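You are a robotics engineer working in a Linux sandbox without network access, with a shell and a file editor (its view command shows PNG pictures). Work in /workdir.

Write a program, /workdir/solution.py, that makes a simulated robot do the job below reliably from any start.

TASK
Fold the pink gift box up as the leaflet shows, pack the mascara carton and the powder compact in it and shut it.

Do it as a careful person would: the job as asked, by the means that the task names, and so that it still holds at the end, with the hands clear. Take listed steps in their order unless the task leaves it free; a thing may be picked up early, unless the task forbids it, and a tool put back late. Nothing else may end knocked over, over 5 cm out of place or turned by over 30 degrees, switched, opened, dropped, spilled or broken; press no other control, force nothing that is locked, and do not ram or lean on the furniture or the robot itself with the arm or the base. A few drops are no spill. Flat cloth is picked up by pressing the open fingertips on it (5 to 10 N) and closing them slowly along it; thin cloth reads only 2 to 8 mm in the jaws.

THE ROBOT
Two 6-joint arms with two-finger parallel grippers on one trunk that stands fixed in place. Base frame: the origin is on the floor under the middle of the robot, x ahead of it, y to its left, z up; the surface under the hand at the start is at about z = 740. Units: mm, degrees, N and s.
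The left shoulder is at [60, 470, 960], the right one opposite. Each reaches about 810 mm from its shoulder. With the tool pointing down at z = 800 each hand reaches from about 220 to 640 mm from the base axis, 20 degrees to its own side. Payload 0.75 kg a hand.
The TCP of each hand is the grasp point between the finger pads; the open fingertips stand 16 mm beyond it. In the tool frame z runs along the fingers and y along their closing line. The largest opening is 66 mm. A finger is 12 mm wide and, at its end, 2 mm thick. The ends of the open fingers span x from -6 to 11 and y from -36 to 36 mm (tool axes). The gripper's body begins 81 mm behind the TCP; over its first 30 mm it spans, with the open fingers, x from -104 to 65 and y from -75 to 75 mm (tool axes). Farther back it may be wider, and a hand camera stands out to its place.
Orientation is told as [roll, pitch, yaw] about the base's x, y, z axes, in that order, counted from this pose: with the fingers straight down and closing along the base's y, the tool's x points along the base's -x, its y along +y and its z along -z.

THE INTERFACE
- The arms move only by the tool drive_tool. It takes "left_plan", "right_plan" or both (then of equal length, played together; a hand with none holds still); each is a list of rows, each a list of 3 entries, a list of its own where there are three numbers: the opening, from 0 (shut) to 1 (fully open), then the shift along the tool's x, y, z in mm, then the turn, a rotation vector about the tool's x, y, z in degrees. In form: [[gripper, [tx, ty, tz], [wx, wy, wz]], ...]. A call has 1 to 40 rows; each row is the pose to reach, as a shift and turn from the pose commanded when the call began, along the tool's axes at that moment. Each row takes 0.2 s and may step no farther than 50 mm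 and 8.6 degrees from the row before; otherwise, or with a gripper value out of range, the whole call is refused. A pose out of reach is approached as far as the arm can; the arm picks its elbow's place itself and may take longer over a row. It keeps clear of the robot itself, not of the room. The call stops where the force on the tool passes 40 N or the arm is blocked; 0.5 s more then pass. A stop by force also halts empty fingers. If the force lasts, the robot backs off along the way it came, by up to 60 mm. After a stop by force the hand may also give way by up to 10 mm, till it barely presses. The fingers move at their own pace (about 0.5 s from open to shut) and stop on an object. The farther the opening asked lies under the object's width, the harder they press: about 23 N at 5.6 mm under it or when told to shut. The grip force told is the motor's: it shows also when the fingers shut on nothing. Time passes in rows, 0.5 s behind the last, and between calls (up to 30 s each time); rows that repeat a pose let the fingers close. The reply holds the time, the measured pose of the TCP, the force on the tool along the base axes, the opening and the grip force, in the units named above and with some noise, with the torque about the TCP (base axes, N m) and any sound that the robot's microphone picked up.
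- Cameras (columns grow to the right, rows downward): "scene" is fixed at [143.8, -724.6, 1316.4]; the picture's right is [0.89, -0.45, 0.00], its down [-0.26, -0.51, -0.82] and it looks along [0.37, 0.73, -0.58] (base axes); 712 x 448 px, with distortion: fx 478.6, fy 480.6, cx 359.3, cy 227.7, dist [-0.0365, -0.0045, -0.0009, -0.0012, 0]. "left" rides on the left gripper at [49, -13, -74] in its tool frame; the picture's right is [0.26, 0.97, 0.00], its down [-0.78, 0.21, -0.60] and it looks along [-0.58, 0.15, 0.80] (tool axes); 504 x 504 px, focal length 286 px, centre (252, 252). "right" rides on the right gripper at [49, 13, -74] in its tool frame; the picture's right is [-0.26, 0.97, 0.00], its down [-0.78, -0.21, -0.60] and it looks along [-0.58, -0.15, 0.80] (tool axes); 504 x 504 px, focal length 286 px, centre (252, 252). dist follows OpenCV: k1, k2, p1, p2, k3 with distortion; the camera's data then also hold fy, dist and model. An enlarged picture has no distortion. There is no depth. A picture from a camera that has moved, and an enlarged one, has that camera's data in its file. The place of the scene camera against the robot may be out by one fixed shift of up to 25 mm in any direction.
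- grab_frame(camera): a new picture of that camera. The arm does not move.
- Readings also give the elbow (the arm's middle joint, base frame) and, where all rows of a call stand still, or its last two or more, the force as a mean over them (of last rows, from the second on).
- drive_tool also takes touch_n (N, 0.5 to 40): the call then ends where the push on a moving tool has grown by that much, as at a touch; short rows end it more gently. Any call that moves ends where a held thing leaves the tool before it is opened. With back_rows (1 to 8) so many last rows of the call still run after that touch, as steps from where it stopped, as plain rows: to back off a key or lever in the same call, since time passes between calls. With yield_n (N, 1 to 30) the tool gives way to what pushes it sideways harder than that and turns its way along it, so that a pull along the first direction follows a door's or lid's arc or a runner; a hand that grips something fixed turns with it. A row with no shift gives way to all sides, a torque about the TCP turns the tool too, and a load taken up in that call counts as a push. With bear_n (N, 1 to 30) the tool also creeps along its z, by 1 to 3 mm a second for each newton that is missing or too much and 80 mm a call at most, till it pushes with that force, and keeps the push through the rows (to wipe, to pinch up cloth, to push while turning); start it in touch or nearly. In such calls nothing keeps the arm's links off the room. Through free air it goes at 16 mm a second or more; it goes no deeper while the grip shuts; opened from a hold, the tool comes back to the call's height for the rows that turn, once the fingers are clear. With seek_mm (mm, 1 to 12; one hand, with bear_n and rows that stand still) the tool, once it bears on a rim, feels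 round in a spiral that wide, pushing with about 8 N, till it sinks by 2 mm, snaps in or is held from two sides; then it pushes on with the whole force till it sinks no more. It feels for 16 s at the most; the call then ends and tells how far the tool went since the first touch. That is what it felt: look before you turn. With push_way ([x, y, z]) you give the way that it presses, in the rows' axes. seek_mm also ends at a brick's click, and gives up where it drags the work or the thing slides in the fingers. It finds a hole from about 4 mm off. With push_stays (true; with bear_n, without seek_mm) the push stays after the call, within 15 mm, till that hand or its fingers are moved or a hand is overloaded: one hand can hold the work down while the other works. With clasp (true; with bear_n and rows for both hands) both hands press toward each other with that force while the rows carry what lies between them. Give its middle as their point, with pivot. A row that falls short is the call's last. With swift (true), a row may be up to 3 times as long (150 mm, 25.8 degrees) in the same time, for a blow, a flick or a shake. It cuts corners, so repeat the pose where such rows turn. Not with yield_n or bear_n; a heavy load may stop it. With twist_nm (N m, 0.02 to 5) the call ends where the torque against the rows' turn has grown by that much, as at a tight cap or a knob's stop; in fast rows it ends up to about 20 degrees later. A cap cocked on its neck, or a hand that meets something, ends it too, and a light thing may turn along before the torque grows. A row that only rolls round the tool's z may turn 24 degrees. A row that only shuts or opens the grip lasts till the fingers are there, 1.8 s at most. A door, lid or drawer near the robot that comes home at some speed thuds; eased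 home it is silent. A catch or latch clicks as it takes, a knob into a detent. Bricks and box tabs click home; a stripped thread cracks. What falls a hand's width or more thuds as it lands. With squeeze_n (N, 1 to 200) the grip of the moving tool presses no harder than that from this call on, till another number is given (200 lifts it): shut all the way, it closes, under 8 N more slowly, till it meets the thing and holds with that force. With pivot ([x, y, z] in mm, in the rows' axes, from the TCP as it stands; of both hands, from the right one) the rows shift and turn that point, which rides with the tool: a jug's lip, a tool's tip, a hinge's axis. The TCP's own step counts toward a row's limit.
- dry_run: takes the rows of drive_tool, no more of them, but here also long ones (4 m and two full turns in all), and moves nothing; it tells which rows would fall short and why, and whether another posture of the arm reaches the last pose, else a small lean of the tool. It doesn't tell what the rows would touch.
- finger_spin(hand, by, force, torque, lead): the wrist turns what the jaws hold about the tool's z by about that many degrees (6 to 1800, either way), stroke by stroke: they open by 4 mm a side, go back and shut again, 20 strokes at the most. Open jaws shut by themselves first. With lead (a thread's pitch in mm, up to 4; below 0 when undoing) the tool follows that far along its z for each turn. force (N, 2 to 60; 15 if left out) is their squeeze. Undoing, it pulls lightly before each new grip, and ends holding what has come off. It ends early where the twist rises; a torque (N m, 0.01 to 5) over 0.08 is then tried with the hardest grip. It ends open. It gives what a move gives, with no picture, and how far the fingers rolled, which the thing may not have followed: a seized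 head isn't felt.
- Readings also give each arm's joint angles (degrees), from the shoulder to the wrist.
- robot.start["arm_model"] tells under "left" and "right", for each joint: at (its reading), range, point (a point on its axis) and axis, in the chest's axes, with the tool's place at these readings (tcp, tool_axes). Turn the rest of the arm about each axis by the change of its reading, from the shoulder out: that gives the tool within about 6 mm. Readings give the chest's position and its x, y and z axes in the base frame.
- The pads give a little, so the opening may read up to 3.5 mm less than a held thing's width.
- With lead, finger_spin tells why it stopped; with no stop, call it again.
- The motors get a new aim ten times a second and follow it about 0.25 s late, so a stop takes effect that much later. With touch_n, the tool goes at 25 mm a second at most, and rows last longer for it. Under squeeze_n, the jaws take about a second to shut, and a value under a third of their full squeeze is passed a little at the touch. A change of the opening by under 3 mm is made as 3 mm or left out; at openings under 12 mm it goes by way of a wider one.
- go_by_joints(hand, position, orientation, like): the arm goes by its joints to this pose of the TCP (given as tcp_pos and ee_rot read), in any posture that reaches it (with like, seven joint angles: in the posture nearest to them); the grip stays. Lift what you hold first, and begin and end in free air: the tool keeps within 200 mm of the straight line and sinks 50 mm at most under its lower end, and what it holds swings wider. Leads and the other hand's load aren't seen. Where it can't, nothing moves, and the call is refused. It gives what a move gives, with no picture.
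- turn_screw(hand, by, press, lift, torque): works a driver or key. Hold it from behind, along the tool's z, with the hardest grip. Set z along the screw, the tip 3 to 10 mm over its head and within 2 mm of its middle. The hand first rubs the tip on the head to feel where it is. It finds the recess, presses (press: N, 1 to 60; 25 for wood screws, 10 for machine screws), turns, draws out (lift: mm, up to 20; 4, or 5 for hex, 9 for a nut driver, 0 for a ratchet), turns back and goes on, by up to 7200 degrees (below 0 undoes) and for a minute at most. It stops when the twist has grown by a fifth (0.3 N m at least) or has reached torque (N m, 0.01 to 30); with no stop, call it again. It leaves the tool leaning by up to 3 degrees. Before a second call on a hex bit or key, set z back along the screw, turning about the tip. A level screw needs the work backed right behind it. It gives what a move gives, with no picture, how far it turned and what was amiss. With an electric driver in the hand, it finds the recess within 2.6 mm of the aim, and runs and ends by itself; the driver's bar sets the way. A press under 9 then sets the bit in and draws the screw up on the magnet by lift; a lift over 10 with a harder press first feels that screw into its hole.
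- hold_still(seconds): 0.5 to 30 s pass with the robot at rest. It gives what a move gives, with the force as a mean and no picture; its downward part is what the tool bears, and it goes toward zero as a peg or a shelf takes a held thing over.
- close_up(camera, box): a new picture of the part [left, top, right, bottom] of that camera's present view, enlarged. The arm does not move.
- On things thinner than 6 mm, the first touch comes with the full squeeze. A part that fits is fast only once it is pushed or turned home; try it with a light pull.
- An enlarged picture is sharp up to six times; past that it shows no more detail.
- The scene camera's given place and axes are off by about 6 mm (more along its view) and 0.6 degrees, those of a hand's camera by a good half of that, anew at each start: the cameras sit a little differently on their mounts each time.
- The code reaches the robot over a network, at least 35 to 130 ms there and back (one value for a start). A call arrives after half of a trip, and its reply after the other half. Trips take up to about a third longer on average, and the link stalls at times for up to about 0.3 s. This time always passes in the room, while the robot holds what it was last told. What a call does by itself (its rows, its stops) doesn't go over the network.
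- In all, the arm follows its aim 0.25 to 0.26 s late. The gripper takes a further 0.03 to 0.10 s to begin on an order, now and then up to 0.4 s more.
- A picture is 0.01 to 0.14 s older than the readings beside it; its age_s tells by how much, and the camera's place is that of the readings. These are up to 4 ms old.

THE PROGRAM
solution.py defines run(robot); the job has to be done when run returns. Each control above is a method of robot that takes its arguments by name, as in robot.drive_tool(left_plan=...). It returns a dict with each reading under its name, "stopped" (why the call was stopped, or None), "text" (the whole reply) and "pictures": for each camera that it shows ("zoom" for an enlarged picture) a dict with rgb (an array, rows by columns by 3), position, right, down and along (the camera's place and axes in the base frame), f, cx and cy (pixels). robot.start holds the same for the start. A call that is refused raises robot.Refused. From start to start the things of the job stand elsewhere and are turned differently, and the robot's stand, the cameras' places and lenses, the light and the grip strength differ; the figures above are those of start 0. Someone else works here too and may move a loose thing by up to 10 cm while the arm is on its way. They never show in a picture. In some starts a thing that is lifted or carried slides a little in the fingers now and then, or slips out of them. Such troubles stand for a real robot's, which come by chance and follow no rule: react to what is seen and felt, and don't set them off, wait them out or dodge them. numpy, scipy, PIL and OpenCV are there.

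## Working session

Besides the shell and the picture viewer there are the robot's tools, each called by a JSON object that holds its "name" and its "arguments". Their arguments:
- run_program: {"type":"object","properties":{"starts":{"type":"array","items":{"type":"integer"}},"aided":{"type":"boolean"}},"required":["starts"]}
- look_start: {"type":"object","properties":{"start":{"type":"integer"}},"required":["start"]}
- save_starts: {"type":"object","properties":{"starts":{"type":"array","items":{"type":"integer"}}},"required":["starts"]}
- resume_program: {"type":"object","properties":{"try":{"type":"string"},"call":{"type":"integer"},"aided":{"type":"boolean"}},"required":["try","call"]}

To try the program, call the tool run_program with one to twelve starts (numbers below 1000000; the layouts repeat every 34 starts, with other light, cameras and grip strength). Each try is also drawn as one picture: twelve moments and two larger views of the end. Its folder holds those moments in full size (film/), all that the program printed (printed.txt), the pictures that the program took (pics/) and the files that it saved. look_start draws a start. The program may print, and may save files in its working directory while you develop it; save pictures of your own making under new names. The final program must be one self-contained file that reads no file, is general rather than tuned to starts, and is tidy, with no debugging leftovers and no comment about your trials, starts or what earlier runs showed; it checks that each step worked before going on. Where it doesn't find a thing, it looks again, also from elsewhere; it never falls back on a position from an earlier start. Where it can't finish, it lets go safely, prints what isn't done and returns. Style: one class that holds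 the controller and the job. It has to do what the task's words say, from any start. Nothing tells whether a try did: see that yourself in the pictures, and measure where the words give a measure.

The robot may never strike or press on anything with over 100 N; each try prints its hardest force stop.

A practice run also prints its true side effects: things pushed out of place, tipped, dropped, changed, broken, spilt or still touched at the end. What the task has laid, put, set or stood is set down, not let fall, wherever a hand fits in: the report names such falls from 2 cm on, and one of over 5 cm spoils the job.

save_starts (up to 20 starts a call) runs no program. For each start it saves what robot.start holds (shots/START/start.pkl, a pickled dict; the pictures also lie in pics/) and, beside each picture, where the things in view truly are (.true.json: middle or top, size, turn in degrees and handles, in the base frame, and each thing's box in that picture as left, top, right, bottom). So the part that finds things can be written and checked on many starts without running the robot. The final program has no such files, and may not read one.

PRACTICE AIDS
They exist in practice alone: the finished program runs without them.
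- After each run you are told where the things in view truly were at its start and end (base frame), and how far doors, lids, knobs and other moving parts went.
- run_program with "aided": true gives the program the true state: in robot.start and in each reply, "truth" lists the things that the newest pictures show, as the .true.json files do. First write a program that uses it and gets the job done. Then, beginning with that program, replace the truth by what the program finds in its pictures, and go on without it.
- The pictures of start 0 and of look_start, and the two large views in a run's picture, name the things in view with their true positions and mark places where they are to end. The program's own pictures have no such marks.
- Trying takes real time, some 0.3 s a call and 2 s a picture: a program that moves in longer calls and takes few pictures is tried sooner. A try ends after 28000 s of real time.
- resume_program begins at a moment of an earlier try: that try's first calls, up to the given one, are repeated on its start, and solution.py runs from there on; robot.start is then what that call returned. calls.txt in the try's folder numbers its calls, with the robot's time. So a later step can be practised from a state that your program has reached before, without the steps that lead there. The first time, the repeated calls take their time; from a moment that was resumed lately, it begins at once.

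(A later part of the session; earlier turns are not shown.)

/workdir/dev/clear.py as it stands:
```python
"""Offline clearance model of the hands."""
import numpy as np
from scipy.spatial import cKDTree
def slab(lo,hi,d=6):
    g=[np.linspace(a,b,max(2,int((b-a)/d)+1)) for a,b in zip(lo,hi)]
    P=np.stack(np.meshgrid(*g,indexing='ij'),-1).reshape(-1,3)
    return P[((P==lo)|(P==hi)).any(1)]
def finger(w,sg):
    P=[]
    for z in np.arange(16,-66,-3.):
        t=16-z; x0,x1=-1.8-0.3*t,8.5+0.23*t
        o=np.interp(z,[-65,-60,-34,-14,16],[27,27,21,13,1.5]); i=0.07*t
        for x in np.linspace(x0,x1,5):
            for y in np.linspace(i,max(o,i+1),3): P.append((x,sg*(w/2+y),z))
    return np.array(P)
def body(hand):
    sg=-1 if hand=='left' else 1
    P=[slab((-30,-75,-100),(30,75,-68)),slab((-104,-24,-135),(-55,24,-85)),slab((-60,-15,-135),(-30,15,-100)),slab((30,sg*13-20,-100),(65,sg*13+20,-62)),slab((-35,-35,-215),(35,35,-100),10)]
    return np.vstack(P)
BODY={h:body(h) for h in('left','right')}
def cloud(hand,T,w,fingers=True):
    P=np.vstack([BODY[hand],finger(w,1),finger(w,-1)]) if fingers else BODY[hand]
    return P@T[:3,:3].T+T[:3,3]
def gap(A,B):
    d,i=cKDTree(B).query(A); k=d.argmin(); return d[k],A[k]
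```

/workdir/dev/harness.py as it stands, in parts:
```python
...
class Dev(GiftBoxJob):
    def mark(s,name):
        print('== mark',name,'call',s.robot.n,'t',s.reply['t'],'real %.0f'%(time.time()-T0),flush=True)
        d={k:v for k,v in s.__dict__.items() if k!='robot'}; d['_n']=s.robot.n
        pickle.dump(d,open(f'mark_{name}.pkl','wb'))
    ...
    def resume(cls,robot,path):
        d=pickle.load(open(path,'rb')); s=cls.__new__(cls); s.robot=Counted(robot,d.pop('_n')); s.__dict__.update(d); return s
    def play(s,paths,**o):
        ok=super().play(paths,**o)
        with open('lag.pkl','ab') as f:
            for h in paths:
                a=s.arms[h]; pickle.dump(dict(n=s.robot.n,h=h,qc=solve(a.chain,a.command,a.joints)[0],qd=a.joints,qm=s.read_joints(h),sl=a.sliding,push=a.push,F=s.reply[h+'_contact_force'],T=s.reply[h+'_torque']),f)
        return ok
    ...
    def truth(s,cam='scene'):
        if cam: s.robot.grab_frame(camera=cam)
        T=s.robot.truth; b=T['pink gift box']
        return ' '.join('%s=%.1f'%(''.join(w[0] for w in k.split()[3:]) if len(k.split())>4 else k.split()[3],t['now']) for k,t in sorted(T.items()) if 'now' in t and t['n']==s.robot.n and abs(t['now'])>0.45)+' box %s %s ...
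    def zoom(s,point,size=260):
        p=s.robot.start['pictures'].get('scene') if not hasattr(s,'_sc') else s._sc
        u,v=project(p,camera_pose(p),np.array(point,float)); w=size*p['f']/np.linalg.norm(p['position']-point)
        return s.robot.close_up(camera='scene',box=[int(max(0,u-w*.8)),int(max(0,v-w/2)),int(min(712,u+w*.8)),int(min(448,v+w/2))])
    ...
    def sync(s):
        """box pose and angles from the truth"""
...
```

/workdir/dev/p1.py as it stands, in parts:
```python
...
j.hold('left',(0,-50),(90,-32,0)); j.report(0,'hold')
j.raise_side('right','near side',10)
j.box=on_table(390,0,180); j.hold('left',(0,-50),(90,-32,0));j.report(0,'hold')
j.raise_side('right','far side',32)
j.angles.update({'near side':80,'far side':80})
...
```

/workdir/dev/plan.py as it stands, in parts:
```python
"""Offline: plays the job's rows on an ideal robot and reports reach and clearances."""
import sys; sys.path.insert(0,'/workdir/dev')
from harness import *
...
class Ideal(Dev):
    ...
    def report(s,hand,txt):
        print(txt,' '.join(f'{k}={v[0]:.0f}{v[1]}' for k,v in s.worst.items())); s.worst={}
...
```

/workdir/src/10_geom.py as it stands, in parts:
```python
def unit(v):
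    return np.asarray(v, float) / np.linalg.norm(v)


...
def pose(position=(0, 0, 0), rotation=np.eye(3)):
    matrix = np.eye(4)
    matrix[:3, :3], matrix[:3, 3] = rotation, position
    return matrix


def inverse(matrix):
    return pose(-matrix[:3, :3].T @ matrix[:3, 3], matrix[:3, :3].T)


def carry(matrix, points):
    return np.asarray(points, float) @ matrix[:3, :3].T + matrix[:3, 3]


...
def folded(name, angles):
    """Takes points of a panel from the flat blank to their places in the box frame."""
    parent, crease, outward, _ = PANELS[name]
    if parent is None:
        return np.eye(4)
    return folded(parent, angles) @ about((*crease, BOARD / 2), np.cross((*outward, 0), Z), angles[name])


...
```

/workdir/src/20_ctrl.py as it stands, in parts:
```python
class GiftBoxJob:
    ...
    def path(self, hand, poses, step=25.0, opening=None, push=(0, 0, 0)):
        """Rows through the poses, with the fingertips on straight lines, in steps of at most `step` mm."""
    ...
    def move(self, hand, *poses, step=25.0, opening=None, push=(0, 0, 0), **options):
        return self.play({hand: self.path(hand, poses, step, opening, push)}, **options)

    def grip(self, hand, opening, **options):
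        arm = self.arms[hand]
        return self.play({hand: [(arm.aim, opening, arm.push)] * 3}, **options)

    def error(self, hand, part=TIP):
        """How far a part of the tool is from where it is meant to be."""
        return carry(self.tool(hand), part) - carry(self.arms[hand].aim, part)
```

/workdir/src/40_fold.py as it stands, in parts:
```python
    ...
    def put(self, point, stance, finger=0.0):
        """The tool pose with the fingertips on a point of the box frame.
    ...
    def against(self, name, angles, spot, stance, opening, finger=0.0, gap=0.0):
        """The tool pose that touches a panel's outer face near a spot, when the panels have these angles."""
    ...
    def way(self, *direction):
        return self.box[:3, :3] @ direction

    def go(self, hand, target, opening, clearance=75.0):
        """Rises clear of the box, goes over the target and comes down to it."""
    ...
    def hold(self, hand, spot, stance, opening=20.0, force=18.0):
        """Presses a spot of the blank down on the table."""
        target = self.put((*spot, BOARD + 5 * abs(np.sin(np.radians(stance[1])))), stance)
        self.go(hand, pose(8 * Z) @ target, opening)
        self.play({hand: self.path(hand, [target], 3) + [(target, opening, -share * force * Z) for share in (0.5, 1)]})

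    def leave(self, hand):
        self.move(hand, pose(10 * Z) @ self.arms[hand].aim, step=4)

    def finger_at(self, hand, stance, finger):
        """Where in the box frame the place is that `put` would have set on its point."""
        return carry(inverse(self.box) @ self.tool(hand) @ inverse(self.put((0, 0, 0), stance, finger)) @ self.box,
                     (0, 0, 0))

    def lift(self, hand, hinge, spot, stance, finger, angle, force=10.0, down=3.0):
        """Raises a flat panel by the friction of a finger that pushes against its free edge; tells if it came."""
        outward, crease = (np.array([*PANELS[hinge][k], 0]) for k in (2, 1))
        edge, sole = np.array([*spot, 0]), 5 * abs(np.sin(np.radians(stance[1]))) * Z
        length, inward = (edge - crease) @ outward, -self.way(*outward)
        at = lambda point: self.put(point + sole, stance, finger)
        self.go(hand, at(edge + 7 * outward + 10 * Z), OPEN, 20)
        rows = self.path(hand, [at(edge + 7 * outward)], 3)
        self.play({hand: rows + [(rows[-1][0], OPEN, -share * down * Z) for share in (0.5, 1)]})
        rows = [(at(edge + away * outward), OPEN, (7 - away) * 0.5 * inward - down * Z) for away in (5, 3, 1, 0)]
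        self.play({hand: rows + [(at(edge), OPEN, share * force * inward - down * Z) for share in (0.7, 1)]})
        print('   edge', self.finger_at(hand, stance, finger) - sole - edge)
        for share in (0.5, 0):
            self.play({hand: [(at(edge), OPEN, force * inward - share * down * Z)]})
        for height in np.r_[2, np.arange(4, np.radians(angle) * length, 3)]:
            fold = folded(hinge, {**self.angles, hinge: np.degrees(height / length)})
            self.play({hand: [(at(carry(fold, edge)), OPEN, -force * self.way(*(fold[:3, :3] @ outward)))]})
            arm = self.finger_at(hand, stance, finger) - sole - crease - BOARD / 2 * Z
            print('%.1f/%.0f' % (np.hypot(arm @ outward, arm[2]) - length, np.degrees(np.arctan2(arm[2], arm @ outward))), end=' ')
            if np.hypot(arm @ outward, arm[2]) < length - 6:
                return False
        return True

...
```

{"name": "resume_program", "arguments": {"try": "016_start31", "call": 31, "aided": true}}

```text
start 31: the program ran to its end; ended at 149 s after 121 calls; force stops 0; side effects: giftbox is still touched; picture: runs/022_start31/film.png
truly, at the start (base frame, mm): pink gift box middle [386.0, -6.0, 741.0], turned -179.0 degrees; mascara carton middle [551.0, 197.0, 749.0], turned 11.0 degrees; pink gift box inside top [386.0, -8.0, 743.0], turned -179.0 degrees; powder compact middle [409.0, 224.0, 749.0], turned 161.0 degrees; pink gift box inner wall middle [383.0, 149.0, 741.0], turned to -0.0 degrees (shut 90.0, open 0.0); pink gift box wall top middle [383.0, 119.0, 741.0], turned to -0.0 degrees (shut 90.0, open 0.0); pink gift box front wall middle [384.0, 88.0, 741.0], turned to -0.0 degrees (shut 90.0, open 0.0); pink gift box back wall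 middle [388.0, -100.0, 741.0], turned to -0.0 degrees (shut 90.0, open 0.0); pink gift box right side middle [277.0, -8.0, 741.0], turned to -0.0 degrees (shut 90.0, open 0.0); pink gift box right back ear middle [279.0, -101.0, 741.0], turned to 0.0 degrees (shut 90.0, open 0.0); pink gift box right front ear middle [275.0, 84.0, 741.0], turned to -0.0 degrees (shut 90.0, open 0.0); pink gift box left front ear middle [493.0, 89.0, 741.0], turned to -0.0 degrees (shut 90.0, open 0.0); pink gift box lid middle [390.0, -189.0, 741.0], turned to -0.0 degrees (shut 90.0, open 0.0); pink gift box left side middle [495.0, -4.0, 741.0], turned to -0.0 degrees (shut 90.0, open 0.0); pink gift box left back ear middle [497.0, -96.0, 741.0], turned to 0.0 degrees (shut 90.0, open 0.0); pink gift box right lid wing middle [292.0, -194.0, 741.0], turned to 0.0 degrees (shut 90.0, open 0.0)
truly, at the end (base frame, mm): pink gift box middle [377.0, -6.0, 741.0], turned 176.0 degrees; mascara carton middle [551.0, 197.0, 749.0], turned 11.0 degrees; pink gift box inside top [377.0, -8.0, 743.0], turned 176.0 degrees; powder compact middle [409.0, 224.0, 749.0], turned 161.0 degrees; pink gift box front wall middle [383.0, 88.0, 742.0], turned to 0.0 degrees (shut 90.0, open 0.0); pink gift box wall top middle [385.0, 119.0, 742.0], turned to -0.0 degrees (shut 90.0, open 0.0); pink gift box left back ear middle [480.0, -105.0, 742.0], turned to 0.0 degrees (shut 90.0, open 0.0); pink gift box left side middle [486.0, -13.0, 741.0], turned to -0.0 degrees (shut 90.0, open 0.0); pink gift box inner wall middle [387.0, 150.0, 742.0], turned to -0.0 degrees (shut 90.0, open 0.0); pink gift box right front ear middle [274.0, 93.0, 742.0], turned to 0.0 degrees (shut 90.0, open 0.0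); pink gift box left front ear middle [492.0, 80.0, 742.0], turned to 0.0 degrees (shut 90.0, open 0.0); pink gift box back wall middle [371.0, -100.0, 741.0], turned to -0.0 degrees (shut 90.0, open 0.0); pink gift box right side middle [268.0, 1.0, 742.0], turned to 0.0 degrees (shut 90.0, open 0.0); pink gift box left lid wing middle [463.0, -198.0, 742.0], turned to 0.0 degrees (shut 90.0, open 0.0); pink gift box lid middle [366.0, -189.0, 741.0], turned to -0.0 degrees (shut 90.0, open 0.0); pink gift box right back ear middle [263.0, -92.0, 742.0], turned to 0.0 degrees (shut 90.0, open 0.0)
truly, parts that move: pink gift box inner wall turns from 90 (shut) to 0 (open) degrees: -0 at the start, -0 to -0 on the way, -0 at the end; pink gift box wall top turns from 90 (shut) to 0 (open) degrees: -0 at the start, -0 to -0 on the way, -0 at the end; pink gift box front wall turns from 90 (shut) to 0 (open) degrees: -0 at the start, -0 to -0 on the way, 0 at the end; pink gift box back wall turns from 90 (shut) to 0 (open) degrees: -0 at the start, -0 to -0 on the way, -0 at the end; pink gift box right side turns from 90 (shut) to 0 (open) degrees: -0 at the start, -0 to -0 on the way, 0 at the end; pink gift box right back ear turns from 90 (shut) to 0 (open) degrees: 0 at the start, 0 to 0 on the way, 0 at the end; pink gift box right front ear turns from 90 (shut) to 0 (open) degrees: -0 at the start, -0 to -0 on the way, 0 at the end; pink gift box left front ear turns from 90 (shut) to 0 (open) degrees: -0 at the start, -0 to -0 on the way, 0 at the end
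TRY 14 6 3
(5.3 -0.2) (3.1 1.2) (1.6 2.1) (0.6 2.3) (0.6 2.6) (0.1 2.0) (-0.3 1.4) (-0.3 1.4) 
  end -8.8/9  box [385.0, -6.0, 741.0] -179.0 tilt 0
  rest  box [385.0, -6.0, 741.0] -179.0 tilt 0
TRY 14 9 3
(5.4 -0.2) (2.1 0.9) (1.4 0.7) (0.7 0.9) (0.3 2.2) (-0.2 1.3) (-0.2 0.0) (-0.9 -0.0) 
  end -14.4/4  box [384.0, -6.0, 741.0] -180.0 tilt 0
  rest  box [384.0, -6.0, 741.0] -180.0 tilt 0
TRY 14 12 3
(3.6 -0.0) (3.6 0.8) (2.6 1.8) (1.1 1.1) (1.2 1.9) (1.1 0.3) (0.6 0.1) (-0.5 0.1) 
  end -3.9/5 ls=6.2 box [381.0, -6.0, 741.0] 179.0 tilt 0
  rest  box [381.0, -6.0, 741.0] 179.0 tilt 0
TRY 14 6 7
(5.7 -0.2) (3.5 0.4) (2.7 0.5) (1.4 0.7) (0.4 0.5) (0.1 -0.0) (0.1 -0.0) (-0.2 -0.0) 
  end -0.7/9 ls=11.2 box [381.0, -6.0, 741.0] 179.0 tilt 0
  rest  box [381.0, -6.0, 741.0] 179.0 tilt 0
TRY 14 9 7
(6.0 -0.3) (3.7 0.3) (2.1 1.1) (1.0 1.1) (-0.1 0.4) (-0.4 0.8) (-0.9 0.1) (-1.1 0.1) 
  end -14.8/4  box [379.0, -6.0, 741.0] 178.0 tilt 0
  rest  box [379.0, -6.0, 741.0] 178.0 tilt 0
TRY 22 9 7
(5.8 -0.3) (2.8 1.1) (1.8 1.4) (1.2 0.7) (0.9 1.2) (0.7 1.2) (0.5 -0.0) (0.2 -0.2) 
  end -19.8/13  box [379.0, -6.0, 741.0] 178.0 tilt 0
  rest  box [379.0, -6.0, 741.0] 178.0 tilt 0
TRY 22 12 7
(5.1 -0.2) (4.0 0.7) (3.0 2.2) (0.8 1.5) (0.3 1.1) (-0.2 1.2) (-0.3 -0.2) (-1.3 -0.0) 
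  end -22.9/8  box [377.0, -6.0, 741.0] 177.0 tilt 0
  rest  box [377.0, -6.0, 741.0] 177.0 tilt 0
TRY 45 9 8
(5.6 -0.2) (3.1 0.3) (2.1 1.5) (0.8 1.0) (0.7 1.2) (0.4 0.6) (0.4 0.1) (0.2 0.1) 
  end -20.1/40  box [377.0, -6.0, 741.0] 176.0 tilt 0
  rest  box [377.0, -6.0, 741.0] 176.0 tilt 0
== mark a call 152 t 148.8 real 138
```

```bash
cd /workdir; cat > dev/p2.py <<'E'
from plan import *
for y in (-60,-100,-140):
  for lean,tilt in ((0,0),(0,8),(0,15),(5,4),(10,4)):
    j=Ideal(box=(386,y,180))
    try:
        j.hold('left',(0,-50),(90,-32,0)); 
        j.go('right',j.put((-143,50,0),(-90,-lean,-tilt),-33),66,20); j.move('right',j.put((-120,50,40),(-90,-lean,-tilt),-33))
        j.report(0,str((y,lean,tilt)))
    except Exception as e: print(y,lean,tilt,e)
E
cd dev; python3 p2.py
```

```text
(-60, 0, 0) jstep=-6r reach=34r range=12r2 j5=32l hands=62[-33. -39. 104.] body z=34l platform=141l leaflet x=-537r
(-60, 0, 8) jstep=-7r reach=11r range=5r2 j5=32l hands=64[-33. -39. 104.] body z=34l platform=141l leaflet x=-551r
-60 0 15 the right hand can't reach [ 501. -113.  784.]
(-60, 5, 4) jstep=-6r reach=34r range=12r2 j5=32l hands=71[-33. -39. 104.] body z=34l platform=141l leaflet x=-545r
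(-60, 10, 4) jstep=-6r reach=45r range=15r2 j5=32l hands=77[-33. -39. 104.] body z=34l platform=141l leaflet x=-546r
(-100, 0, 0) jstep=-6r reach=59r range=18r2 j5=35l hands=62[-33. -39. 104.] body z=34l platform=141l leaflet x=-537r
(-100, 0, 8) jstep=-6r reach=34r range=12r2 j5=35l hands=64[-33. -39. 104.] body z=34l platform=141l leaflet x=-551r
(-100, 0, 15) jstep=-7r reach=12r range=6r2 j5=35l hands=69[-33. -39. 104.] body z=34l platform=141l leaflet x=-562r
(-100, 5, 4) jstep=-6l reach=57r range=17r2 j5=35l hands=71[-33. -39. 104.] body z=34l platform=141l leaflet x=-545r
(-100, 10, 4) jstep=-6l reach=67r range=18l2 j5=35l hands=77[-33. -39. 104.] body z=34l platform=141l leaflet x=-546r
(-140, 0, 0) jstep=-6l reach=47l range=12l2 j5=39l hands=62[-33. -39. 104.] body z=34l platform=141l leaflet x=-537r
(-140, 0, 8) jstep=-6l reach=47l range=12l2 j5=39l hands=64[-33. -39. 104.] body z=34l platform=141l leaflet x=-551r
(-140, 0, 15) jstep=-6l reach=32r range=12r2 j5=39l hands=69[-33. -39. 104.] body z=34l platform=141l leaflet x=-562r
(-140, 5, 4) jstep=-6l reach=47l range=12l2 j5=39l hands=71[-33. -39. 104.] body z=34l platform=141l leaflet x=-545r
(-140, 10, 4) jstep=-6l reach=47l range=12l2 j5=39l hands=77[-33. -39. 104.] body z=34l platform=141l leaflet x=-546r
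```

```bash
cd /workdir; cat > solution.py <<'E'
import sys; sys.path.insert(0,'/workdir/dev')
from harness import *
def run(robot):
    self=j=Dev.resume(robot,'/workdir/runs/016_start31/mark_h.pkl')
    hand='right'; hinge='far side'; sign=-1; spot=(-136.4,50)
    a=j.arms['left']; j.move('left',pose((0,-105,0))@a.aim,step=6,push=-12*Z-6*Y); j.truth(); j.sync()
    j.move('left',pose(j.error('left')*(1,1,0))@a.aim,push=-25*Z); print(j.truth()); j.sync(); j.mark('h')
    for angle,force,step,tilt in ((14,6,3,4),(14,9,3,4),(14,6,7,4),(14,9,7,4),(14,6,3,12),(14,9,3,12),(14,6,3,-6),(14,9,3,-6),(40,8,5,4)):
        print('TRY',angle,force,step,tilt)
        stance, finger = (-90, 0, sign * tilt), sign * OPEN / 2
        outward, crease = (np.array([*PANELS[hinge][k], 0]) for k in (2, 1))
        edge, sole = np.array([*spot, 0]), 5 * abs(np.sin(np.radians(stance[1]))) * Z
        if tilt<0: sole=sole+max(0,-66*np.sin(np.radians(tilt))-3)*0*Z
        length, inward = (edge - crease) @ outward, -self.way(*outward)
        at = lambda point: self.put(point + sole, stance, finger)
        def show():
            p=self.finger_at(hand, stance, finger) - sole - edge; print('(%.1f %.1f)'%(p@outward,p[2]),end=' ')
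        if tilt<0: continue
        self.go(hand, at(edge + 5 * outward + 6 * Z), OPEN, 10)
        rows = self.path(hand, [at(edge + 5 * outward)], 3)
        self.play({hand: rows + [(rows[-1][0], OPEN, -2 * Z)]}); show()
        for away in (2,0,-1):
            self.play({hand:[(at(edge + away * outward), OPEN, -1*Z)]}); show()
        for f in (3,force):
            self.play({hand:[(at(edge - outward-0.5*Z), OPEN, f*inward)]}); show()
        rows=[]
        for height in np.linspace(0, np.radians(angle) * length, int(np.radians(angle) * length/step)+2)[1:]:
            fold = folded(hinge, {**self.angles, hinge: np.degrees(height / length)})
            rows.append((at(carry(fold, edge)), OPEN, -force * self.way(*(fold[:3, :3] @ outward))))
        self.play({hand:rows})
        arm = self.finger_at(hand, stance, finger) - sole - crease - BOARD / 2 * Z
        print('\n  end %.1f/%.0f' % (np.hypot(arm @ outward, arm[2]) - length, np.degrees(np.arctan2(arm[2], arm @ outward))), j.truth())
        j.move(hand,pose(j.way(-10,0,4))@j.arms[hand].aim,step=5); print('  rest',j.truth()); j.sync()
    j.mark('a')
E
```

```text
(no output)
```

{"name": "resume_program", "arguments": {"try": "016_start31", "call": 31, "aided": true}}

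```text
start 31: the program ran to its end; ended at 131 s after 95 calls; force stops 0; side effects: giftbox is still touched; picture: runs/023_start31/film.png
truly, at the start (base frame, mm): pink gift box middle [386.0, -6.0, 741.0], turned -179.0 degrees; mascara carton middle [551.0, 197.0, 749.0], turned 11.0 degrees; pink gift box inside top [386.0, -8.0, 743.0], turned -179.0 degrees; powder compact middle [409.0, 224.0, 749.0], turned 161.0 degrees; pink gift box inner wall middle [383.0, 149.0, 741.0], turned to -0.0 degrees (shut 90.0, open 0.0); pink gift box wall top middle [383.0, 119.0, 741.0], turned to -0.0 degrees (shut 90.0, open 0.0); pink gift box front wall middle [384.0, 88.0, 741.0], turned to -0.0 degrees (shut 90.0, open 0.0); pink gift box back wall middle [388.0, -100.0, 741.0], turned to -0.0 degrees (shut 90.0, open 0.0); pink gift box right side middle [277.0, -8.0, 741.0], turned to -0.0 degrees (shut 90.0, open 0.0); pink gift box right back ear middle [279.0, -101.0, 741.0], turned to 0.0 degrees (shut 90.0, open 0.0); pink gift box right front ear middle [275.0, 84.0, 741.0], turned to -0.0 degrees (shut 90.0, open 0.0); pink gift box left front ear middle [493.0, 89.0, 741.0], turned to -0.0 degrees (shut 90.0, open 0.0); pink gift box lid middle [390.0, -189.0, 741.0], turned to -0.0 degrees (shut 90.0, open 0.0); pink gift box left side middle [495.0, -4.0, 741.0], turned to -0.0 degrees (shut 90.0, open 0.0); pink gift box left back ear middle [497.0, -96.0, 741.0], turned to 0.0 degrees (shut 90.0, open 0.0); pink gift box right lid wing middle [292.0, -194.0, 741.0], turned to 0.0 degrees (shut 90.0, open 0.0)
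truly, at the end (base frame, mm): pink gift box middle [383.0, -106.0, 741.0], turned 179.0 degrees; mascara carton middle [551.0, 197.0, 749.0], turned 11.0 degrees; pink gift box inside top [383.0, -107.0, 743.0], turned 179.0 degrees; powder compact middle [409.0, 224.0, 749.0], turned 161.0 degrees; pink gift box front wall middle [385.0, -11.0, 742.0], turned to 0.0 degrees (shut 90.0, open 0.0); pink gift box left back ear middle [490.0, -200.0, 746.0], turned to 0.0 degrees (shut 90.0, open 0.0); pink gift box wall top middle [385.0, 19.0, 742.0], turned to -0.0 degrees (shut 90.0, open 0.0); pink gift box left side middle [492.0, -108.0, 746.0], turned to 10.1 degrees (shut 90.0, open 0.0); pink gift box inner wall middle [386.0, 50.0, 742.0], turned to -0.0 degrees (shut 90.0, open 0.0); pink gift box right front ear middle [276.0, -11.0, 742.0], turned to 0.0 degrees (shut 90.0, open 0.0); pink gift box left front ear middle [493.0, -15.0, 746.0], turned to 0.0 degrees (shut 90.0, open 0.0); pink gift box right side middle [274.0, -104.0, 742.0], turned to 0.0 degrees (shut 90.0, open 0.0); pink gift box back wall middle [381.0, -200.0, 741.0], turned to 0.0 degrees (shut 90.0, open 0.0); pink gift box left lid wing middle [477.0, -294.0, 742.0], turned to 0.0 degrees (shut 90.0, open 0.0); pink gift box lid middle [380.0, -289.0, 741.0], turned to -0.0 degrees (shut 90.0, open 0.0); pink gift box right back ear middle [272.0, -196.0, 742.0], turned to 0.0 degrees (shut 90.0, open 0.0)
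truly, parts that move: pink gift box inner wall turns from 90 (shut) to 0 (open) degrees: -0 at the start, -0 to -0 on the way, -0 at the end; pink gift box wall top turns from 90 (shut) to 0 (open) degrees: -0 at the start, -0 to -0 on the way, -0 at the end; pink gift box front wall turns from 90 (shut) to 0 (open) degrees: -0 at the start, -0 to -0 on the way, 0 at the end; pink gift box back wall turns from 90 (shut) to 0 (open) degrees: -0 at the start, -0 to -0 on the way, 0 at the end; pink gift box right side turns from 90 (shut) to 0 (open) degrees: -0 at the start, -0 to -0 on the way, 0 at the end; pink gift box right back ear turns from 90 (shut) to 0 (open) degrees: 0 at the start, 0 to 0 on the way, 0 at the end; pink gift box right front ear turns from 90 (shut) to 0 (open) degrees: -0 at the start, -0 to -0 on the way, 0 at the end; pink gift box left front ear turns from 90 (shut) to 0 (open) degrees: -0 at the start, -0 to -0 on the way, 0 at the end
 box [389.0, -107.0, 741.0] -177.0 tilt 0
== mark h call 35 t 54.6 real 10
TRY 14 6 3 4
(4.0 -0.8) (1.4 0.9) (-0.1 2.1) (-0.7 2.3) (-0.8 2.3) (-1.8 2.0) 
  end -9.7/8  box [389.0, -106.0, 741.0] -177.0 tilt 0
  rest  box [389.0, -106.0, 741.0] -177.0 tilt 0
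TRY 14 9 3 4
(4.6 -0.9) (2.9 1.2) (0.5 0.6) (0.3 1.2) (0.0 0.4) (-0.3 0.3) 
  end -1.7/9 ls=10.7 box [388.0, -106.0, 741.0] -178.0 tilt 0
  rest  box [388.0, -106.0, 741.0] -178.0 tilt 0
TRY 14 6 7 4
(3.8 -0.8) (2.6 -0.8) (0.7 0.1) (0.6 1.5) (-0.1 1.1) (-1.2 -0.5) 
  end -2.1/9 ls=10.6 box [386.0, -106.0, 741.0] -179.0 tilt 0
  rest  box [386.0, -106.0, 741.0] -179.0 tilt 0
TRY 14 9 7 4
(4.5 -0.7) (2.5 -0.5) (1.0 0.9) (1.0 1.5) (0.5 0.5) (-0.6 0.3) 
  end -1.4/10 ls=11.2 box [385.0, -106.0, 741.0] -180.0 tilt 0
  rest  box [385.0, -106.0, 741.0] -180.0 tilt 0
TRY 14 6 3 12
(5.6 -0.6) (3.3 -0.2) (1.1 0.4) (0.8 1.9) (0.2 1.8) (0.1 1.8) 
  end -0.3/11 ls=10.2 box [385.0, -106.0, 741.0] -180.0 tilt 0
  rest  box [385.0, -106.0, 741.0] -180.0 tilt 0
TRY 14 9 3 12
(3.7 -0.6) (1.6 -0.0) (0.8 1.3) (0.7 1.6) (0.3 0.2) (0.1 0.2) 
  end -0.9/10 ls=11.4 box [384.0, -106.0, 741.0] 180.0 tilt 0
  rest  box [384.0, -106.0, 741.0] 180.0 tilt 0
TRY 14 6 3 -6
TRY 14 9 3 -6
TRY 40 8 5 4
(4.3 -0.7) (3.2 -0.2) (0.5 -0.0) (0.3 -0.0) (0.1 -0.1) (0.0 -0.4) 
  end -11.8/38 ls=10.1 box [383.0, -106.0, 741.0] 179.0 tilt 0
  rest ls=10.1 box [383.0, -106.0, 741.0] 179.0 tilt 0
== mark a call 126 t 130.7 real 95
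```

```bash
cd /workdir; python3 - <<'E'
s=open('src/40_fold.py').read()
a=s.index('    def lift(self')
new='''    def upright(self, hand, outward, tilt):
        """The stance, and the finger, that sets the inner face of an open finger against an edge facing outward."""
        facing = np.degrees(np.arctan2(outward[1], outward[0]))
        toward_shoulder = inverse(self.box)[:2, :2] @ (-1, SIDE[hand])
        sign = 1 if np.cross(toward_shoulder, outward[:2]) > 0 else -1
        if abs(outward[0]) > 0.7:
            sign = -sign
        return (facing - 90 * sign, 0, sign * tilt), sign * OPEN / 2

    def lift(self, hand, hinge, spot, angle=40.0, force=8.0):
        """Raises a flat panel by the friction of a finger that pushes against its free edge, so that it stays ajar."""
        outward, crease = (np.array([*PANELS[hinge][k], 0]) for k in (2, 1))
        edge, inward = np.array([*spot, 0]), -self.way(*outward)
        stance, finger = self.upright(hand, outward, 5)
        at = lambda point: self.put(point, stance, finger)
        height = lambda: self.finger_at(hand, stance, finger)[2]
        self.go(hand, at(edge + 5 * outward + 6 * Z), OPEN)
        rows = self.path(hand, [at(edge + 5 * outward)], 3)
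        self.play({hand: rows + [(rows[-1][0], OPEN, -3 * Z)]})
        table = height()
        self.play({hand: [(at(edge + away * outward + table * Z), OPEN, -2 * Z) for away in (3, 1, -1)]})
        for down in (2, 4, 6):
            self.play({hand: [(at(edge - outward + table * Z), OPEN, 3 * inward - down * Z)]})
            print('   low', self.finger_at(hand, stance, finger) - edge - table * Z)
            if height() < table + 1:
                break
        self.play({hand: [(at(edge - outward + table * Z), OPEN, force * inward)]})
        folds = [folded(hinge, {**self.angles, hinge: raised}) for raised in np.linspace(0, angle, 9)[1:]]
        self.play({hand: [(at(carry(fold, edge)), OPEN, -force * self.way(*(fold[:3, :3] @ outward))) for fold in folds]})
        self.move(hand, at(carry(folds[-1], edge + 8 * outward)), at(edge + 10 * outward + 25 * Z), step=6)

    def push_over(self, hand, hinge, spot, angle, wait):
        """Hooks a finger behind a panel that stands ajar, bends it to the angle and lets the crease take a set."""
        outward = np.array([*PANELS[hinge][2], 0])
        edge, first = np.array([*spot, 0]), self.angles[hinge]
        stance, finger = self.upright(hand, outward, 10)
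        rows = []
        for raised in np.linspace(first, angle, int((angle - first) / 5) + 2):
            fold = folded(hinge, {**self.angles, hinge: raised})
            along = fold[:3, :3] @ outward
            below = unit(-Z - 0.25 * outward) if raised < 76 else -along
            tip = carry(fold, edge) + 11 * below
            tip = tip - below * min(0, tip[2] - 0.5) / below[2] if tip[2] < 0.5 else tip
            rows.append((self.put(tip, stance, finger), OPEN, -np.interp(raised, (30, 60), (6, 0)) * self.way(*along)))
        self.go(hand, pose(self.way(*(8 * outward))) @ rows[0][0], OPEN, 30)
        self.move(hand, rows[0][0], step=3)
        self.play({hand: rows})
        self.report(hand, 'over')
        self.reply = self.robot.hold_still(seconds=wait)
        self.move(hand, *[row[0] for row in rows[:-16:-3]], step=12)
        self.report(hand, 'done')

    def fold_ear(self, hand, name, stance, angle):
        sign, end = np.sign(PANELS[name][3][0])
        arc = [self.against(name, {name: turned}, (sign * 108, end * 108), stance, 0.0)
               for turned in np.linspace(-15, angle, 18)]
        self.go(hand, arc[0], 0.0)
        self.move(hand, *arc, step=8)
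        self.report(hand, 'over')
        self.reply = self.robot.hold_still(seconds=5)
        self.move(hand, *arc[:6:-1], step=10)
        self.report(hand, 'done')
'''
open('src/40_fold.py','w').write(s[:a]+new)
E
cat > dev/p2.py <<'E'
from plan import *
j=Ideal(box=(386,-106,180))
for o in ((1,0,0),(-1,0,0),(0,1,0),(0,-1,0)):
    print(o,j.upright('right',np.array(o),5),j.upright('left',np.array(o),5))
E
cd dev; python3 p2.py
```

```text
(1, 0, 0) ((np.float64(-90.0), 0, 5), 33.0) ((np.float64(90.0), 0, -5), -33.0)
(-1, 0, 0) ((np.float64(270.0), 0, -5), -33.0) ((np.float64(90.0), 0, 5), 33.0)
(0, 1, 0) ((np.float64(0.0), 0, 5), 33.0) ((np.float64(0.0), 0, 5), 33.0)
(0, -1, 0) ((np.float64(0.0), 0, -5), -33.0) ((np.float64(0.0), 0, -5), -33.0)
```

```bash
cd /workdir; cat >> dev/harness.py <<'E'
    def drag(s,hand,dx,dy):
        a=s.arms[hand]; d=np.array([dx,dy,0.]); s.move(hand,pose(d*1.03)@a.aim,step=6,push=-12*Z+6*unit(d))
        s.move(hand,pose(s.error(hand)*(1,1,0))@a.aim,push=-25*Z); s.report(hand,'dragged')
E
cat > solution.py <<'E'
import sys; sys.path.insert(0,'/workdir/dev')
from harness import *
def run(robot):
    j=Dev.resume(robot,'/workdir/runs/023_start31/mark_a.pkl')
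    j.push_over('right','far side',(-136.4,50),135,15); j.mark('far')
    j.drag('left',25,0)
    j.lift('right','near side',(136.4,50)); j.report('right','lifted')
    j.push_over('right','near side',(136.4,50),135,15); j.mark('near')
    for n in('far','near'): j.fold_ear('right',n+' back ear',(-90,-22,0),140)
    j.mark('back')
    j.go('right',j.put((0,120,90),(-90,-22,0)),0); j.zoom(j.box[:3,3])
    j.leave('left'); j.go('left',j.put((0,-120,90),(90,-22,0)),0)
    j.hold('right',(0,30),(-90,-18,0),30,22); j.report('right','hold')
    for n in('far','near'): j.fold_ear('left',n+' front ear',(90,-25,0),140)
    j.go('left',j.put((0,-160,90),(90,-22,0)),0); j.zoom(j.box[:3,3])
    j.mark('ears')
E
```

```text
(no output)
```

{"name": "resume_program", "arguments": {"try": "023_start31", "call": 126, "aided": true}}

```text
start 31: the program crashed; ended at 252 s after 61 calls; force stops 0; side effects: giftbox is still touched; giftbox left back ear is still touched; picture: runs/024_start31/film.png
truly, at the start (base frame, mm): pink gift box middle [386.0, -6.0, 741.0], turned -179.0 degrees; mascara carton middle [551.0, 197.0, 749.0], turned 11.0 degrees; pink gift box inside top [386.0, -8.0, 743.0], turned -179.0 degrees; powder compact middle [409.0, 224.0, 749.0], turned 161.0 degrees; pink gift box inner wall middle [383.0, 149.0, 741.0], turned to -0.0 degrees (shut 90.0, open 0.0); pink gift box wall top middle [383.0, 119.0, 741.0], turned to -0.0 degrees (shut 90.0, open 0.0); pink gift box front wall middle [384.0, 88.0, 741.0], turned to -0.0 degrees (shut 90.0, open 0.0); pink gift box back wall middle [388.0, -100.0, 741.0], turned to -0.0 degrees (shut 90.0, open 0.0); pink gift box right side middle [277.0, -8.0, 741.0], turned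 to -0.0 degrees (shut 90.0, open 0.0); pink gift box right back ear middle [279.0, -101.0, 741.0], turned to 0.0 degrees (shut 90.0, open 0.0); pink gift box right front ear middle [275.0, 84.0, 741.0], turned to -0.0 degrees (shut 90.0, open 0.0); pink gift box left front ear middle [493.0, 89.0, 741.0], turned to -0.0 degrees (shut 90.0, open 0.0); pink gift box lid middle [390.0, -189.0, 741.0], turned to -0.0 degrees (shut 90.0, open 0.0); pink gift box left side middle [495.0, -4.0, 741.0], turned to -0.0 degrees (shut 90.0, open 0.0); pink gift box left back ear middle [497.0, -96.0, 741.0], turned to 0.0 degrees (shut 90.0, open 0.0); pink gift box right lid wing middle [292.0, -194.0, 741.0], turned to 0.0 degrees (shut 90.0, open 0.0)
truly, at the end (base frame, mm): pink gift box middle [398.0, -104.0, 741.0], turned 175.0 degrees; mascara carton middle [551.0, 197.0, 749.0], turned 11.0 degrees; pink gift box inside top [398.0, -106.0, 743.0], turned 175.0 degrees; pink gift box back wall middle [390.0, -198.0, 741.0], turned to 0.0 degrees (shut 90.0, open 0.0); pink gift box right back ear middle [328.0, -172.0, 776.0], turned to 69.8 degrees (shut 90.0, open 0.0); pink gift box left back ear middle [458.0, -180.0, 778.0], turned to 76.1 degrees (shut 90.0, open 0.0); pink gift box right side middle [308.0, -97.0, 768.0], turned to 72.4 degrees (shut 90.0, open 0.0); pink gift box left side middle [490.0, -112.0, 767.0], turned to 66.8 degrees (shut 90.0, open 0.0); pink gift box wall top middle [408.0, 20.0, 742.0], turned to -0.0 degrees (shut 90.0, open 0.0); pink gift box inner wall middle [411.0, 51.0, 742.0], turned to -0.0 degrees (shut 90.0, open 0.0); pink gift box front wall middle [406.0, -10.0, 742.0], turned to 0.0 degrees (shut 90.0, open 0.0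); pink gift box right front ear middle [316.0, -4.0, 768.0], turned to 0.0 degrees (shut 90.0, open 0.0); pink gift box left front ear middle [498.0, -20.0, 767.0], turned to 0.0 degrees (shut 90.0, open 0.0); pink gift box lid middle [382.0, -287.0, 742.0], turned to -0.0 degrees (shut 90.0, open 0.0); pink gift box right lid wing middle [285.0, -282.0, 742.0], turned to 0.0 degrees (shut 90.0, open 0.0); pink gift box left lid wing middle [479.0, -298.0, 742.0], turned to 0.0 degrees (shut 90.0, open 0.0)
truly, parts that move: pink gift box inner wall turns from 90 (shut) to 0 (open) degrees: -0 at the start, -0 to -0 on the way, -0 at the end; pink gift box wall top turns from 90 (shut) to 0 (open) degrees: -0 at the start, -0 to -0 on the way, -0 at the end; pink gift box front wall turns from 90 (shut) to 0 (open) degrees: -0 at the start, -0 to -0 on the way, 0 at the end; pink gift box back wall turns from 90 (shut) to 0 (open) degrees: -0 at the start, -0 to -0 on the way, 0 at the end; pink gift box right side turns from 90 (shut) to 0 (open) degrees: -0 at the start, -0 to 131.9 on the way, 72.4 at the end; pink gift box right back ear turns from 90 (shut) to 0 (open) degrees: 0 at the start, 0 to 135.9 on the way, 69.8 at the end; pink gift box right front ear turns from 90 (shut) to 0 (open) degrees: -0 at the start, -0 to -0 on the way, 0 at the end; pink gift box left front ear turns from 90 (shut) to 0 (open) degrees: -0 at the start, -0 to -0 on the way, 0 at the end
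131 right over tip [-24.2  49.9  45.2] err [-5.2 -0.1  5.9] F [-8.7 -5.8 -0.4] w 65.9
      ls=123.8 box [382.0, -106.0, 741.0] 179.0 tilt 0
134 right done tip [-63.3  50.4  49.4] err [-0.3  0.4  0.2] F [8.6 7.4 1.2] w 65.9
      ls=75.5 box [382.0, -106.0, 741.0] 179.0 tilt 0
== mark far call 135 t 157.9 real 123
137 left dragged tip [-25.9 -47.    4.4] err [-0.   0.2 -1.2] F [-11.4  11.2  28.7] w 19.5
      ls=89.7 box [399.0, -107.0, 741.0] 175.0 tilt 0
   low [-0.6  1.1 -0.5]
147 right lifted tip [112.1  49.5  27.4] err [-1.4 -0.5 -0.5] F [-1.5 -2.1  2.2] w 65.9
      ls=73.2 rs=13.5 box [399.0, -107.0, 741.0] 175.0 tilt 0
153 right over tip [20.9 49.1 39.7] err [ 1.8 -0.9  0.4] F [6.3 6.  3.8] w 65.9
      ls=73.2 rs=131.5 box [399.0, -107.0, 741.0] 175.0 tilt 0
156 right done tip [59.9 49.7 50.6] err [-0.7 -0.3  1. ] F [-3.6 -6.7 -2.5] w 65.9
      ls=73.2 rs=78.5 box [399.0, -107.0, 741.0] 175.0 tilt 0
== mark near call 157 t 200.4 real 174
161 right over tip [-57.1  33.1  36. ] err [ 0.7  0.7 -0.4] F [5.8 5.9 2.5] w 0.0
      lbe=135.8 ls=67.0 rs=78.2 box [399.0, -107.0, 741.0] 175.0 tilt 0
164 right done tip [-65.6 104.2  33.8] err [ 0.5  0.5 -0. ] F [7.  2.9 2.6] w 0.0
      lbe=79.0 ls=66.9 rs=78.2 box [399.0, -107.0, 741.0] 175.0 tilt 0
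169 right over tip [53.6 34.6 33.7] err [-0.7  1.7 -0.5] F [3.3 6.5 2.2] w 0.0
      lbe=79.0 ls=66.9 rbe=135.9 rs=72.5 box [399.0, -107.0, 741.0] 175.0 tilt 0
172 right done tip [ 61.8 103.   31.6] err [-0.7  0.4 -0.9] F [-4.  -4.9 -4. ] w 0.0
      lbe=79.0 ls=66.9 rbe=79.0 rs=72.4 box [399.0, -107.0, 741.0] 175.0 tilt 0
== mark back call 173 t 238.3 real 217
185 right hold tip [ 1.2 30.7  4. ] err [ 1.2  0.7 -0.6] F [-5.4 -6.9 21.4] w 30.0
      lbe=76.1 ls=66.8 rbe=69.8 rs=72.4 box [398.0, -104.0, 741.0] 175.0 tilt 0
Traceback (most recent call last):
  File "solution.py", line 14, in run
    for n in('far','near'): j.fold_ear('left',n+' front ear',(90,-25,0),140)
                            ~~~~~~~~~~^^^^^^^^^^^^^^^^^^^^^^^^^^^^^^^^^^^^^^
  File "job", line 602, in fold_ear
  File "job", line 529, in go
  File "job", line 317, in swing
harness.GiftBoxJob.Stuck: the left hand can't reach [532.  -4. 830.]
```

```bash
cd /workdir; ls runs/024_start31/pics | tail -5; cat runs/024_start31/calls.txt | tail -22 | cut -c1-100
```

```text
204_scene.png
208_zoom.json
208_zoom.png
218_scene.json
218_scene.png
166 220.9 s drive_tool
167 223.0 s drive_tool
168 224.4 s drive_tool
169 229.9 s drive_tool
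170 230.0 s grab_frame
171 235.5 s hold_still
172 238.3 s drive_tool
173 238.3 s grab_frame
174 239.5 s drive_tool
175 240.8 s drive_tool
176 241.6 s drive_tool
177 241.6 s close_up
178 242.8 s drive_tool
179 244.3 s drive_tool
180 245.7 s drive_tool
181 246.4 s drive_tool
182 247.2 s drive_tool
183 248.5 s drive_tool
184 250.1 s drive_tool
185 251.6 s drive_tool
186 251.7 s grab_frame
187 252.4 s drive_tool
```

View /workdir/runs/024_start31/film.png

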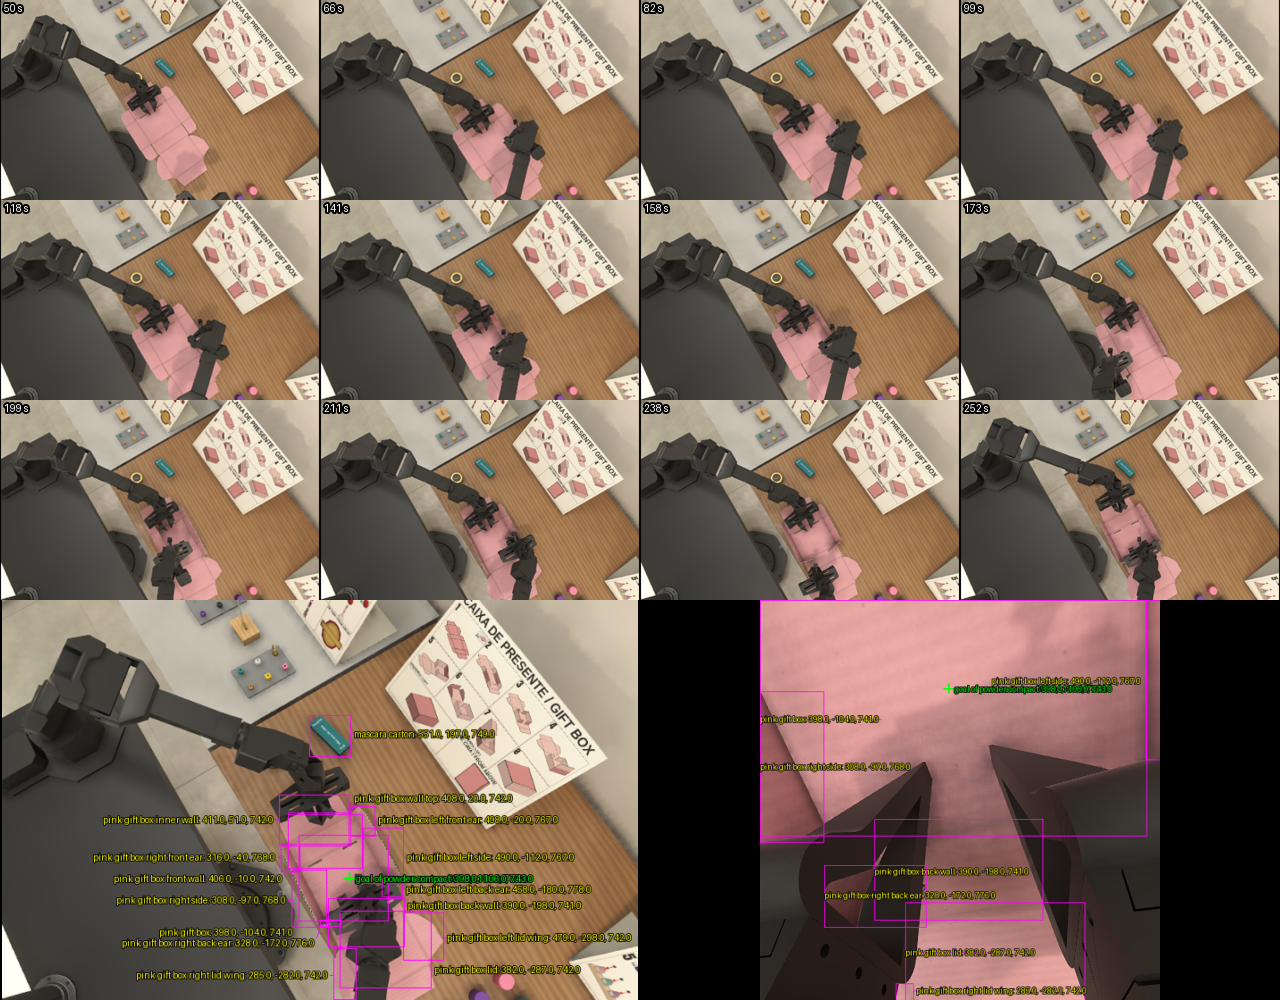

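View /workdir/runs/024_start31/pics/208_zoom.png

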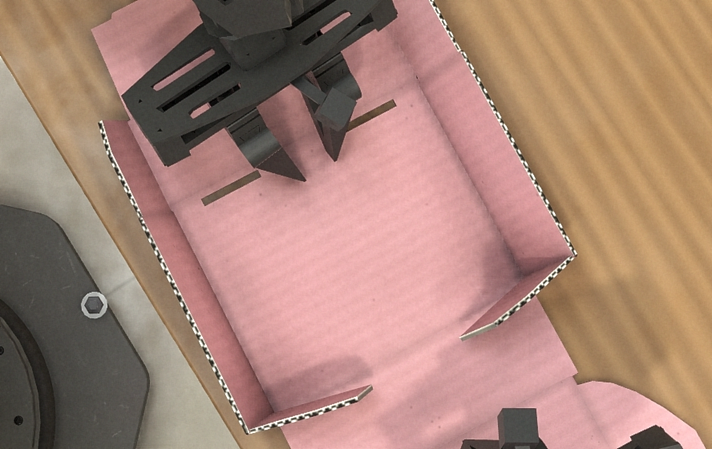

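```bash
cd /workdir; head -3 runs/024_start31/calls.txt; tail -3 runs/023_start31/calls.txt; grep -n "^#1[2-3][0-9] " runs/024_start31/text.txt | cut -c1-60 | head -12; head -c 900 runs/024_start31/text.txt
```

```text
1 0.8 s go_by_joints
2 1.5 s go_by_joints
3 4.7 s drive_tool
124 129.5 s grab_frame
125 130.7 s drive_tool
126 130.7 s grab_frame
1:#127 drive_tool t: 131.5
23:#128 drive_tool t: 132.8
43:#129 drive_tool t: 133.8
63:#130 drive_tool t: 134.9
83:#131 drive_tool t: 140.7
103:#132 grab_frame taken
104:#133 hold_still t: 156.3
125:#134 drive_tool t: 157.9
145:#135 grab_frame taken
146:#136 drive_tool t: 159.5
166:#137 drive_tool t: 160.2
186:#138 grab_frame taken
#127 drive_tool t: 131.5
left_tcp_pos: [383.0, -48.0, 758.6]
left_ee_rot: [-1.7, 32.5, 88.5]
left_contact_force: [3.3, -6.9, 29.2]
left_mean force: [3.74, -7.96, 28.97]
left_torque: [-0.19, 0.01, -0.11]
left_width: 19.5
left_gripper_force: 0.0
left_joint angles: [52.1, 52.1, 0.0, 72.5, 35.5, 33.3, 114.7]
left_elbow: [227.9, 254.0, 1097.1]
right_tcp_pos: [486.5, -158.5, 799.2]
right_ee_rot: [-2.9, -0.7, -88.1]
right_contact_force: [-9.9, -6.4, 0.3]
right_mean force: [-10.31, -6.75, 0.63]
right_torque: [0.09, -0.14, -0.05]
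right_width: 65.9
right_gripper_force: 0.0
right_joint angles: [35.8, 47.8, 0.0, 65.4, 1.1, 69.5, 123.4]
right_elbow: [273.3, -317.1, 1116.9]
right joints allow a turn about the tool's z of: [50.0, -290.0]
chest position: [-0.4, 0.1, 959.9]
chest axes: [[1.0, 0.0, 0.0004], [0.0, 1.0, 0.0], [-0.0004, 0.0, 1.0]]
#128 drive_tool t: 132.8
left_tcp_pos: [383.0, -48.0, 758.6]
```

```bash
cd /workdir; cat >> src/40_fold.py <<'E'

    def roll_front(self, hand):
        """Wedges the fingers under the inner wall, rolls it over the front ears and pinches its tabs into the slots."""
        def row(v, z, tilt, opening=None):
            opening = max(14.0, (v + 70) / np.cos(np.radians(tilt))) if opening is None else opening
            return self.put((0, v, z), (0, 0, -tilt), opening / 2), opening, 0 * Z

        self.go(hand, row(-194, 3, 35, 0)[0], 0.0, 30)
        self.move(hand, *[row(v, z, 35, 0)[0] for v, z in ((-172, 3), (-158, 10), (-146, 22))], step=5)
        self.report(hand, 'wedged')
        self.play({hand: [row(-66.6 - 78 * np.cos(a), 78 * np.sin(a), 35 - 6 * a, 14) for a in np.radians(np.arange(20, 91, 5))]})
        self.report(hand, 'wall up'); self.zoom(self.box[:3, 3])
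        arc = lambda a, r: (-61 + r * np.cos(np.radians(a)), 57 + r * np.sin(np.radians(a)))
        self.play({hand: [row(*arc(a, np.interp(a, (20, 100), (42, 22))), 25) for a in range(96, -1, -8)]})
        self.report(hand, 'over'); self.zoom(self.box[:3, 3]); self.mark('over')
        for part in (range(-6, -31, -6), range(-36, -61, -6), range(-66, -85, -6)):
            self.play({hand: [row(*arc(a, 42), 25 * (1 + a / 84)) for a in part]})
            self.report(hand, 'down'); self.zoom(self.box[:3, 3])
        self.grip(hand, 0.0)
        self.report(hand, 'pinched'); self.zoom(self.box[:3, 3])
        self.grip(hand, 26.0)
        self.report(hand, 'open')
E
cat > solution.py <<'E'
import sys; sys.path.insert(0,'/workdir/dev')
from harness import *
def run(robot):
    j=Dev.resume(robot,'/workdir/runs/024_start31/mark_back.pkl')
    j.go('right',j.put((0,120,90),(-90,-22,0)),0)
    j.drag('left',-10,35)
    j.leave('left'); j.go('left',j.put((0,-120,90),(90,-22,0)),0)
    j.hold('right',(0,25),(-90,-25,0),0,22); j.report('right','hold')
    for n in('far','near'): j.fold_ear('left',n+' front ear',(90,-25,0),148)
    j.mark('ears')
    j.lift('left','wall top',(0,-181.4),62); j.report('left','lifted'); j.zoom(j.box[:3,3])
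    j.mark('lifted')
    j.roll_front('left')
    j.mark('rolled')
E
cat > dev/p2.py <<'E'
from plan import *
j=Ideal(box=(388,-72,176)); j.zoom=lambda *a:0
j.angles.update({'near side':72,'far side':70})
j.hold('right',(0,25),(-90,-25,0),0);j.report(0,'hold')
for n in('far','near'): j.fold_ear('left',n+' front ear',(90,-25,0),148)
j.lift('left','wall top',(0,-181.4),62); j.report('left','lifted')
j.roll_front('left')
E
cd dev; python3 p2.py 2>&1 | grep -v low
```

```text
hold jstep=-5r reach=170r range=33r2 j5=28r hands=351[  77. -322.  274.] body z=51r platform=136r leaflet x=-432r
over jstep=-7l reach=10l range=5l2 j5=50l hands=31[-52. -10. 135.] body z=61l platform=158l leaflet x=-570l
done jstep=-5l reach=14l range=7l2 j5=50l hands=31[-58.  -5. 133.] body z=82l platform=200l leaflet x=-499l
over jstep=-6l reach=58l range=21l2 j5=24l hands=31[ 25. -10. 134.] body z=63l platform=32l leaflet x=-499l
done jstep=-3l reach=100l range=27l2 j5=33l hands=30[ 30.  -5. 132.] body z=81l platform=86l leaflet x=-388l
lifted jstep=-39l reach=30l range=24l2 j5=35l hands=70[-33. -53. 150.] body z=80l platform=93l leaflet x=-472l
wedged jstep=-7l reach=95l range=28l2 j5=35l hands=96[-33. -91. 123.] body z=29l platform=165l leaflet x=-488l
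wall up jstep=-5l reach=86l range=29l2 j5=36l hands=69[ -6. -67.  98.] body z=53l platform=168l leaflet x=-476l
over jstep=-1l reach=67l range=22l2 j5=47l hands=23[  6. -20.  99.] body z=90l platform=163l leaflet x=-457l
== over 
down jstep=-2l reach=46l range=17l2 j5=49l hands=13[-33.   2. 131.] body z=89l platform=160l leaflet x=-459l
down jstep=-2l reach=27l range=12l2 j5=58l hands=2[-33.   8. 118.] body z=90l platform=159l leaflet x=-460l
down jstep=-3l reach=13l range=7l2 j5=69l hands=1[-33.   5. 108.] body z=93l platform=159l leaflet x=-460l
pinched jstep=-0l reach=13l range=7l2 j5=76l hands=1[-33.  11. 106.] body z=93l platform=159l leaflet x=-459l
open jstep=-0l reach=13l range=7l2 j5=76l hands=1[-33.  11. 106.] body z=93l platform=159l leaflet x=-459l
```

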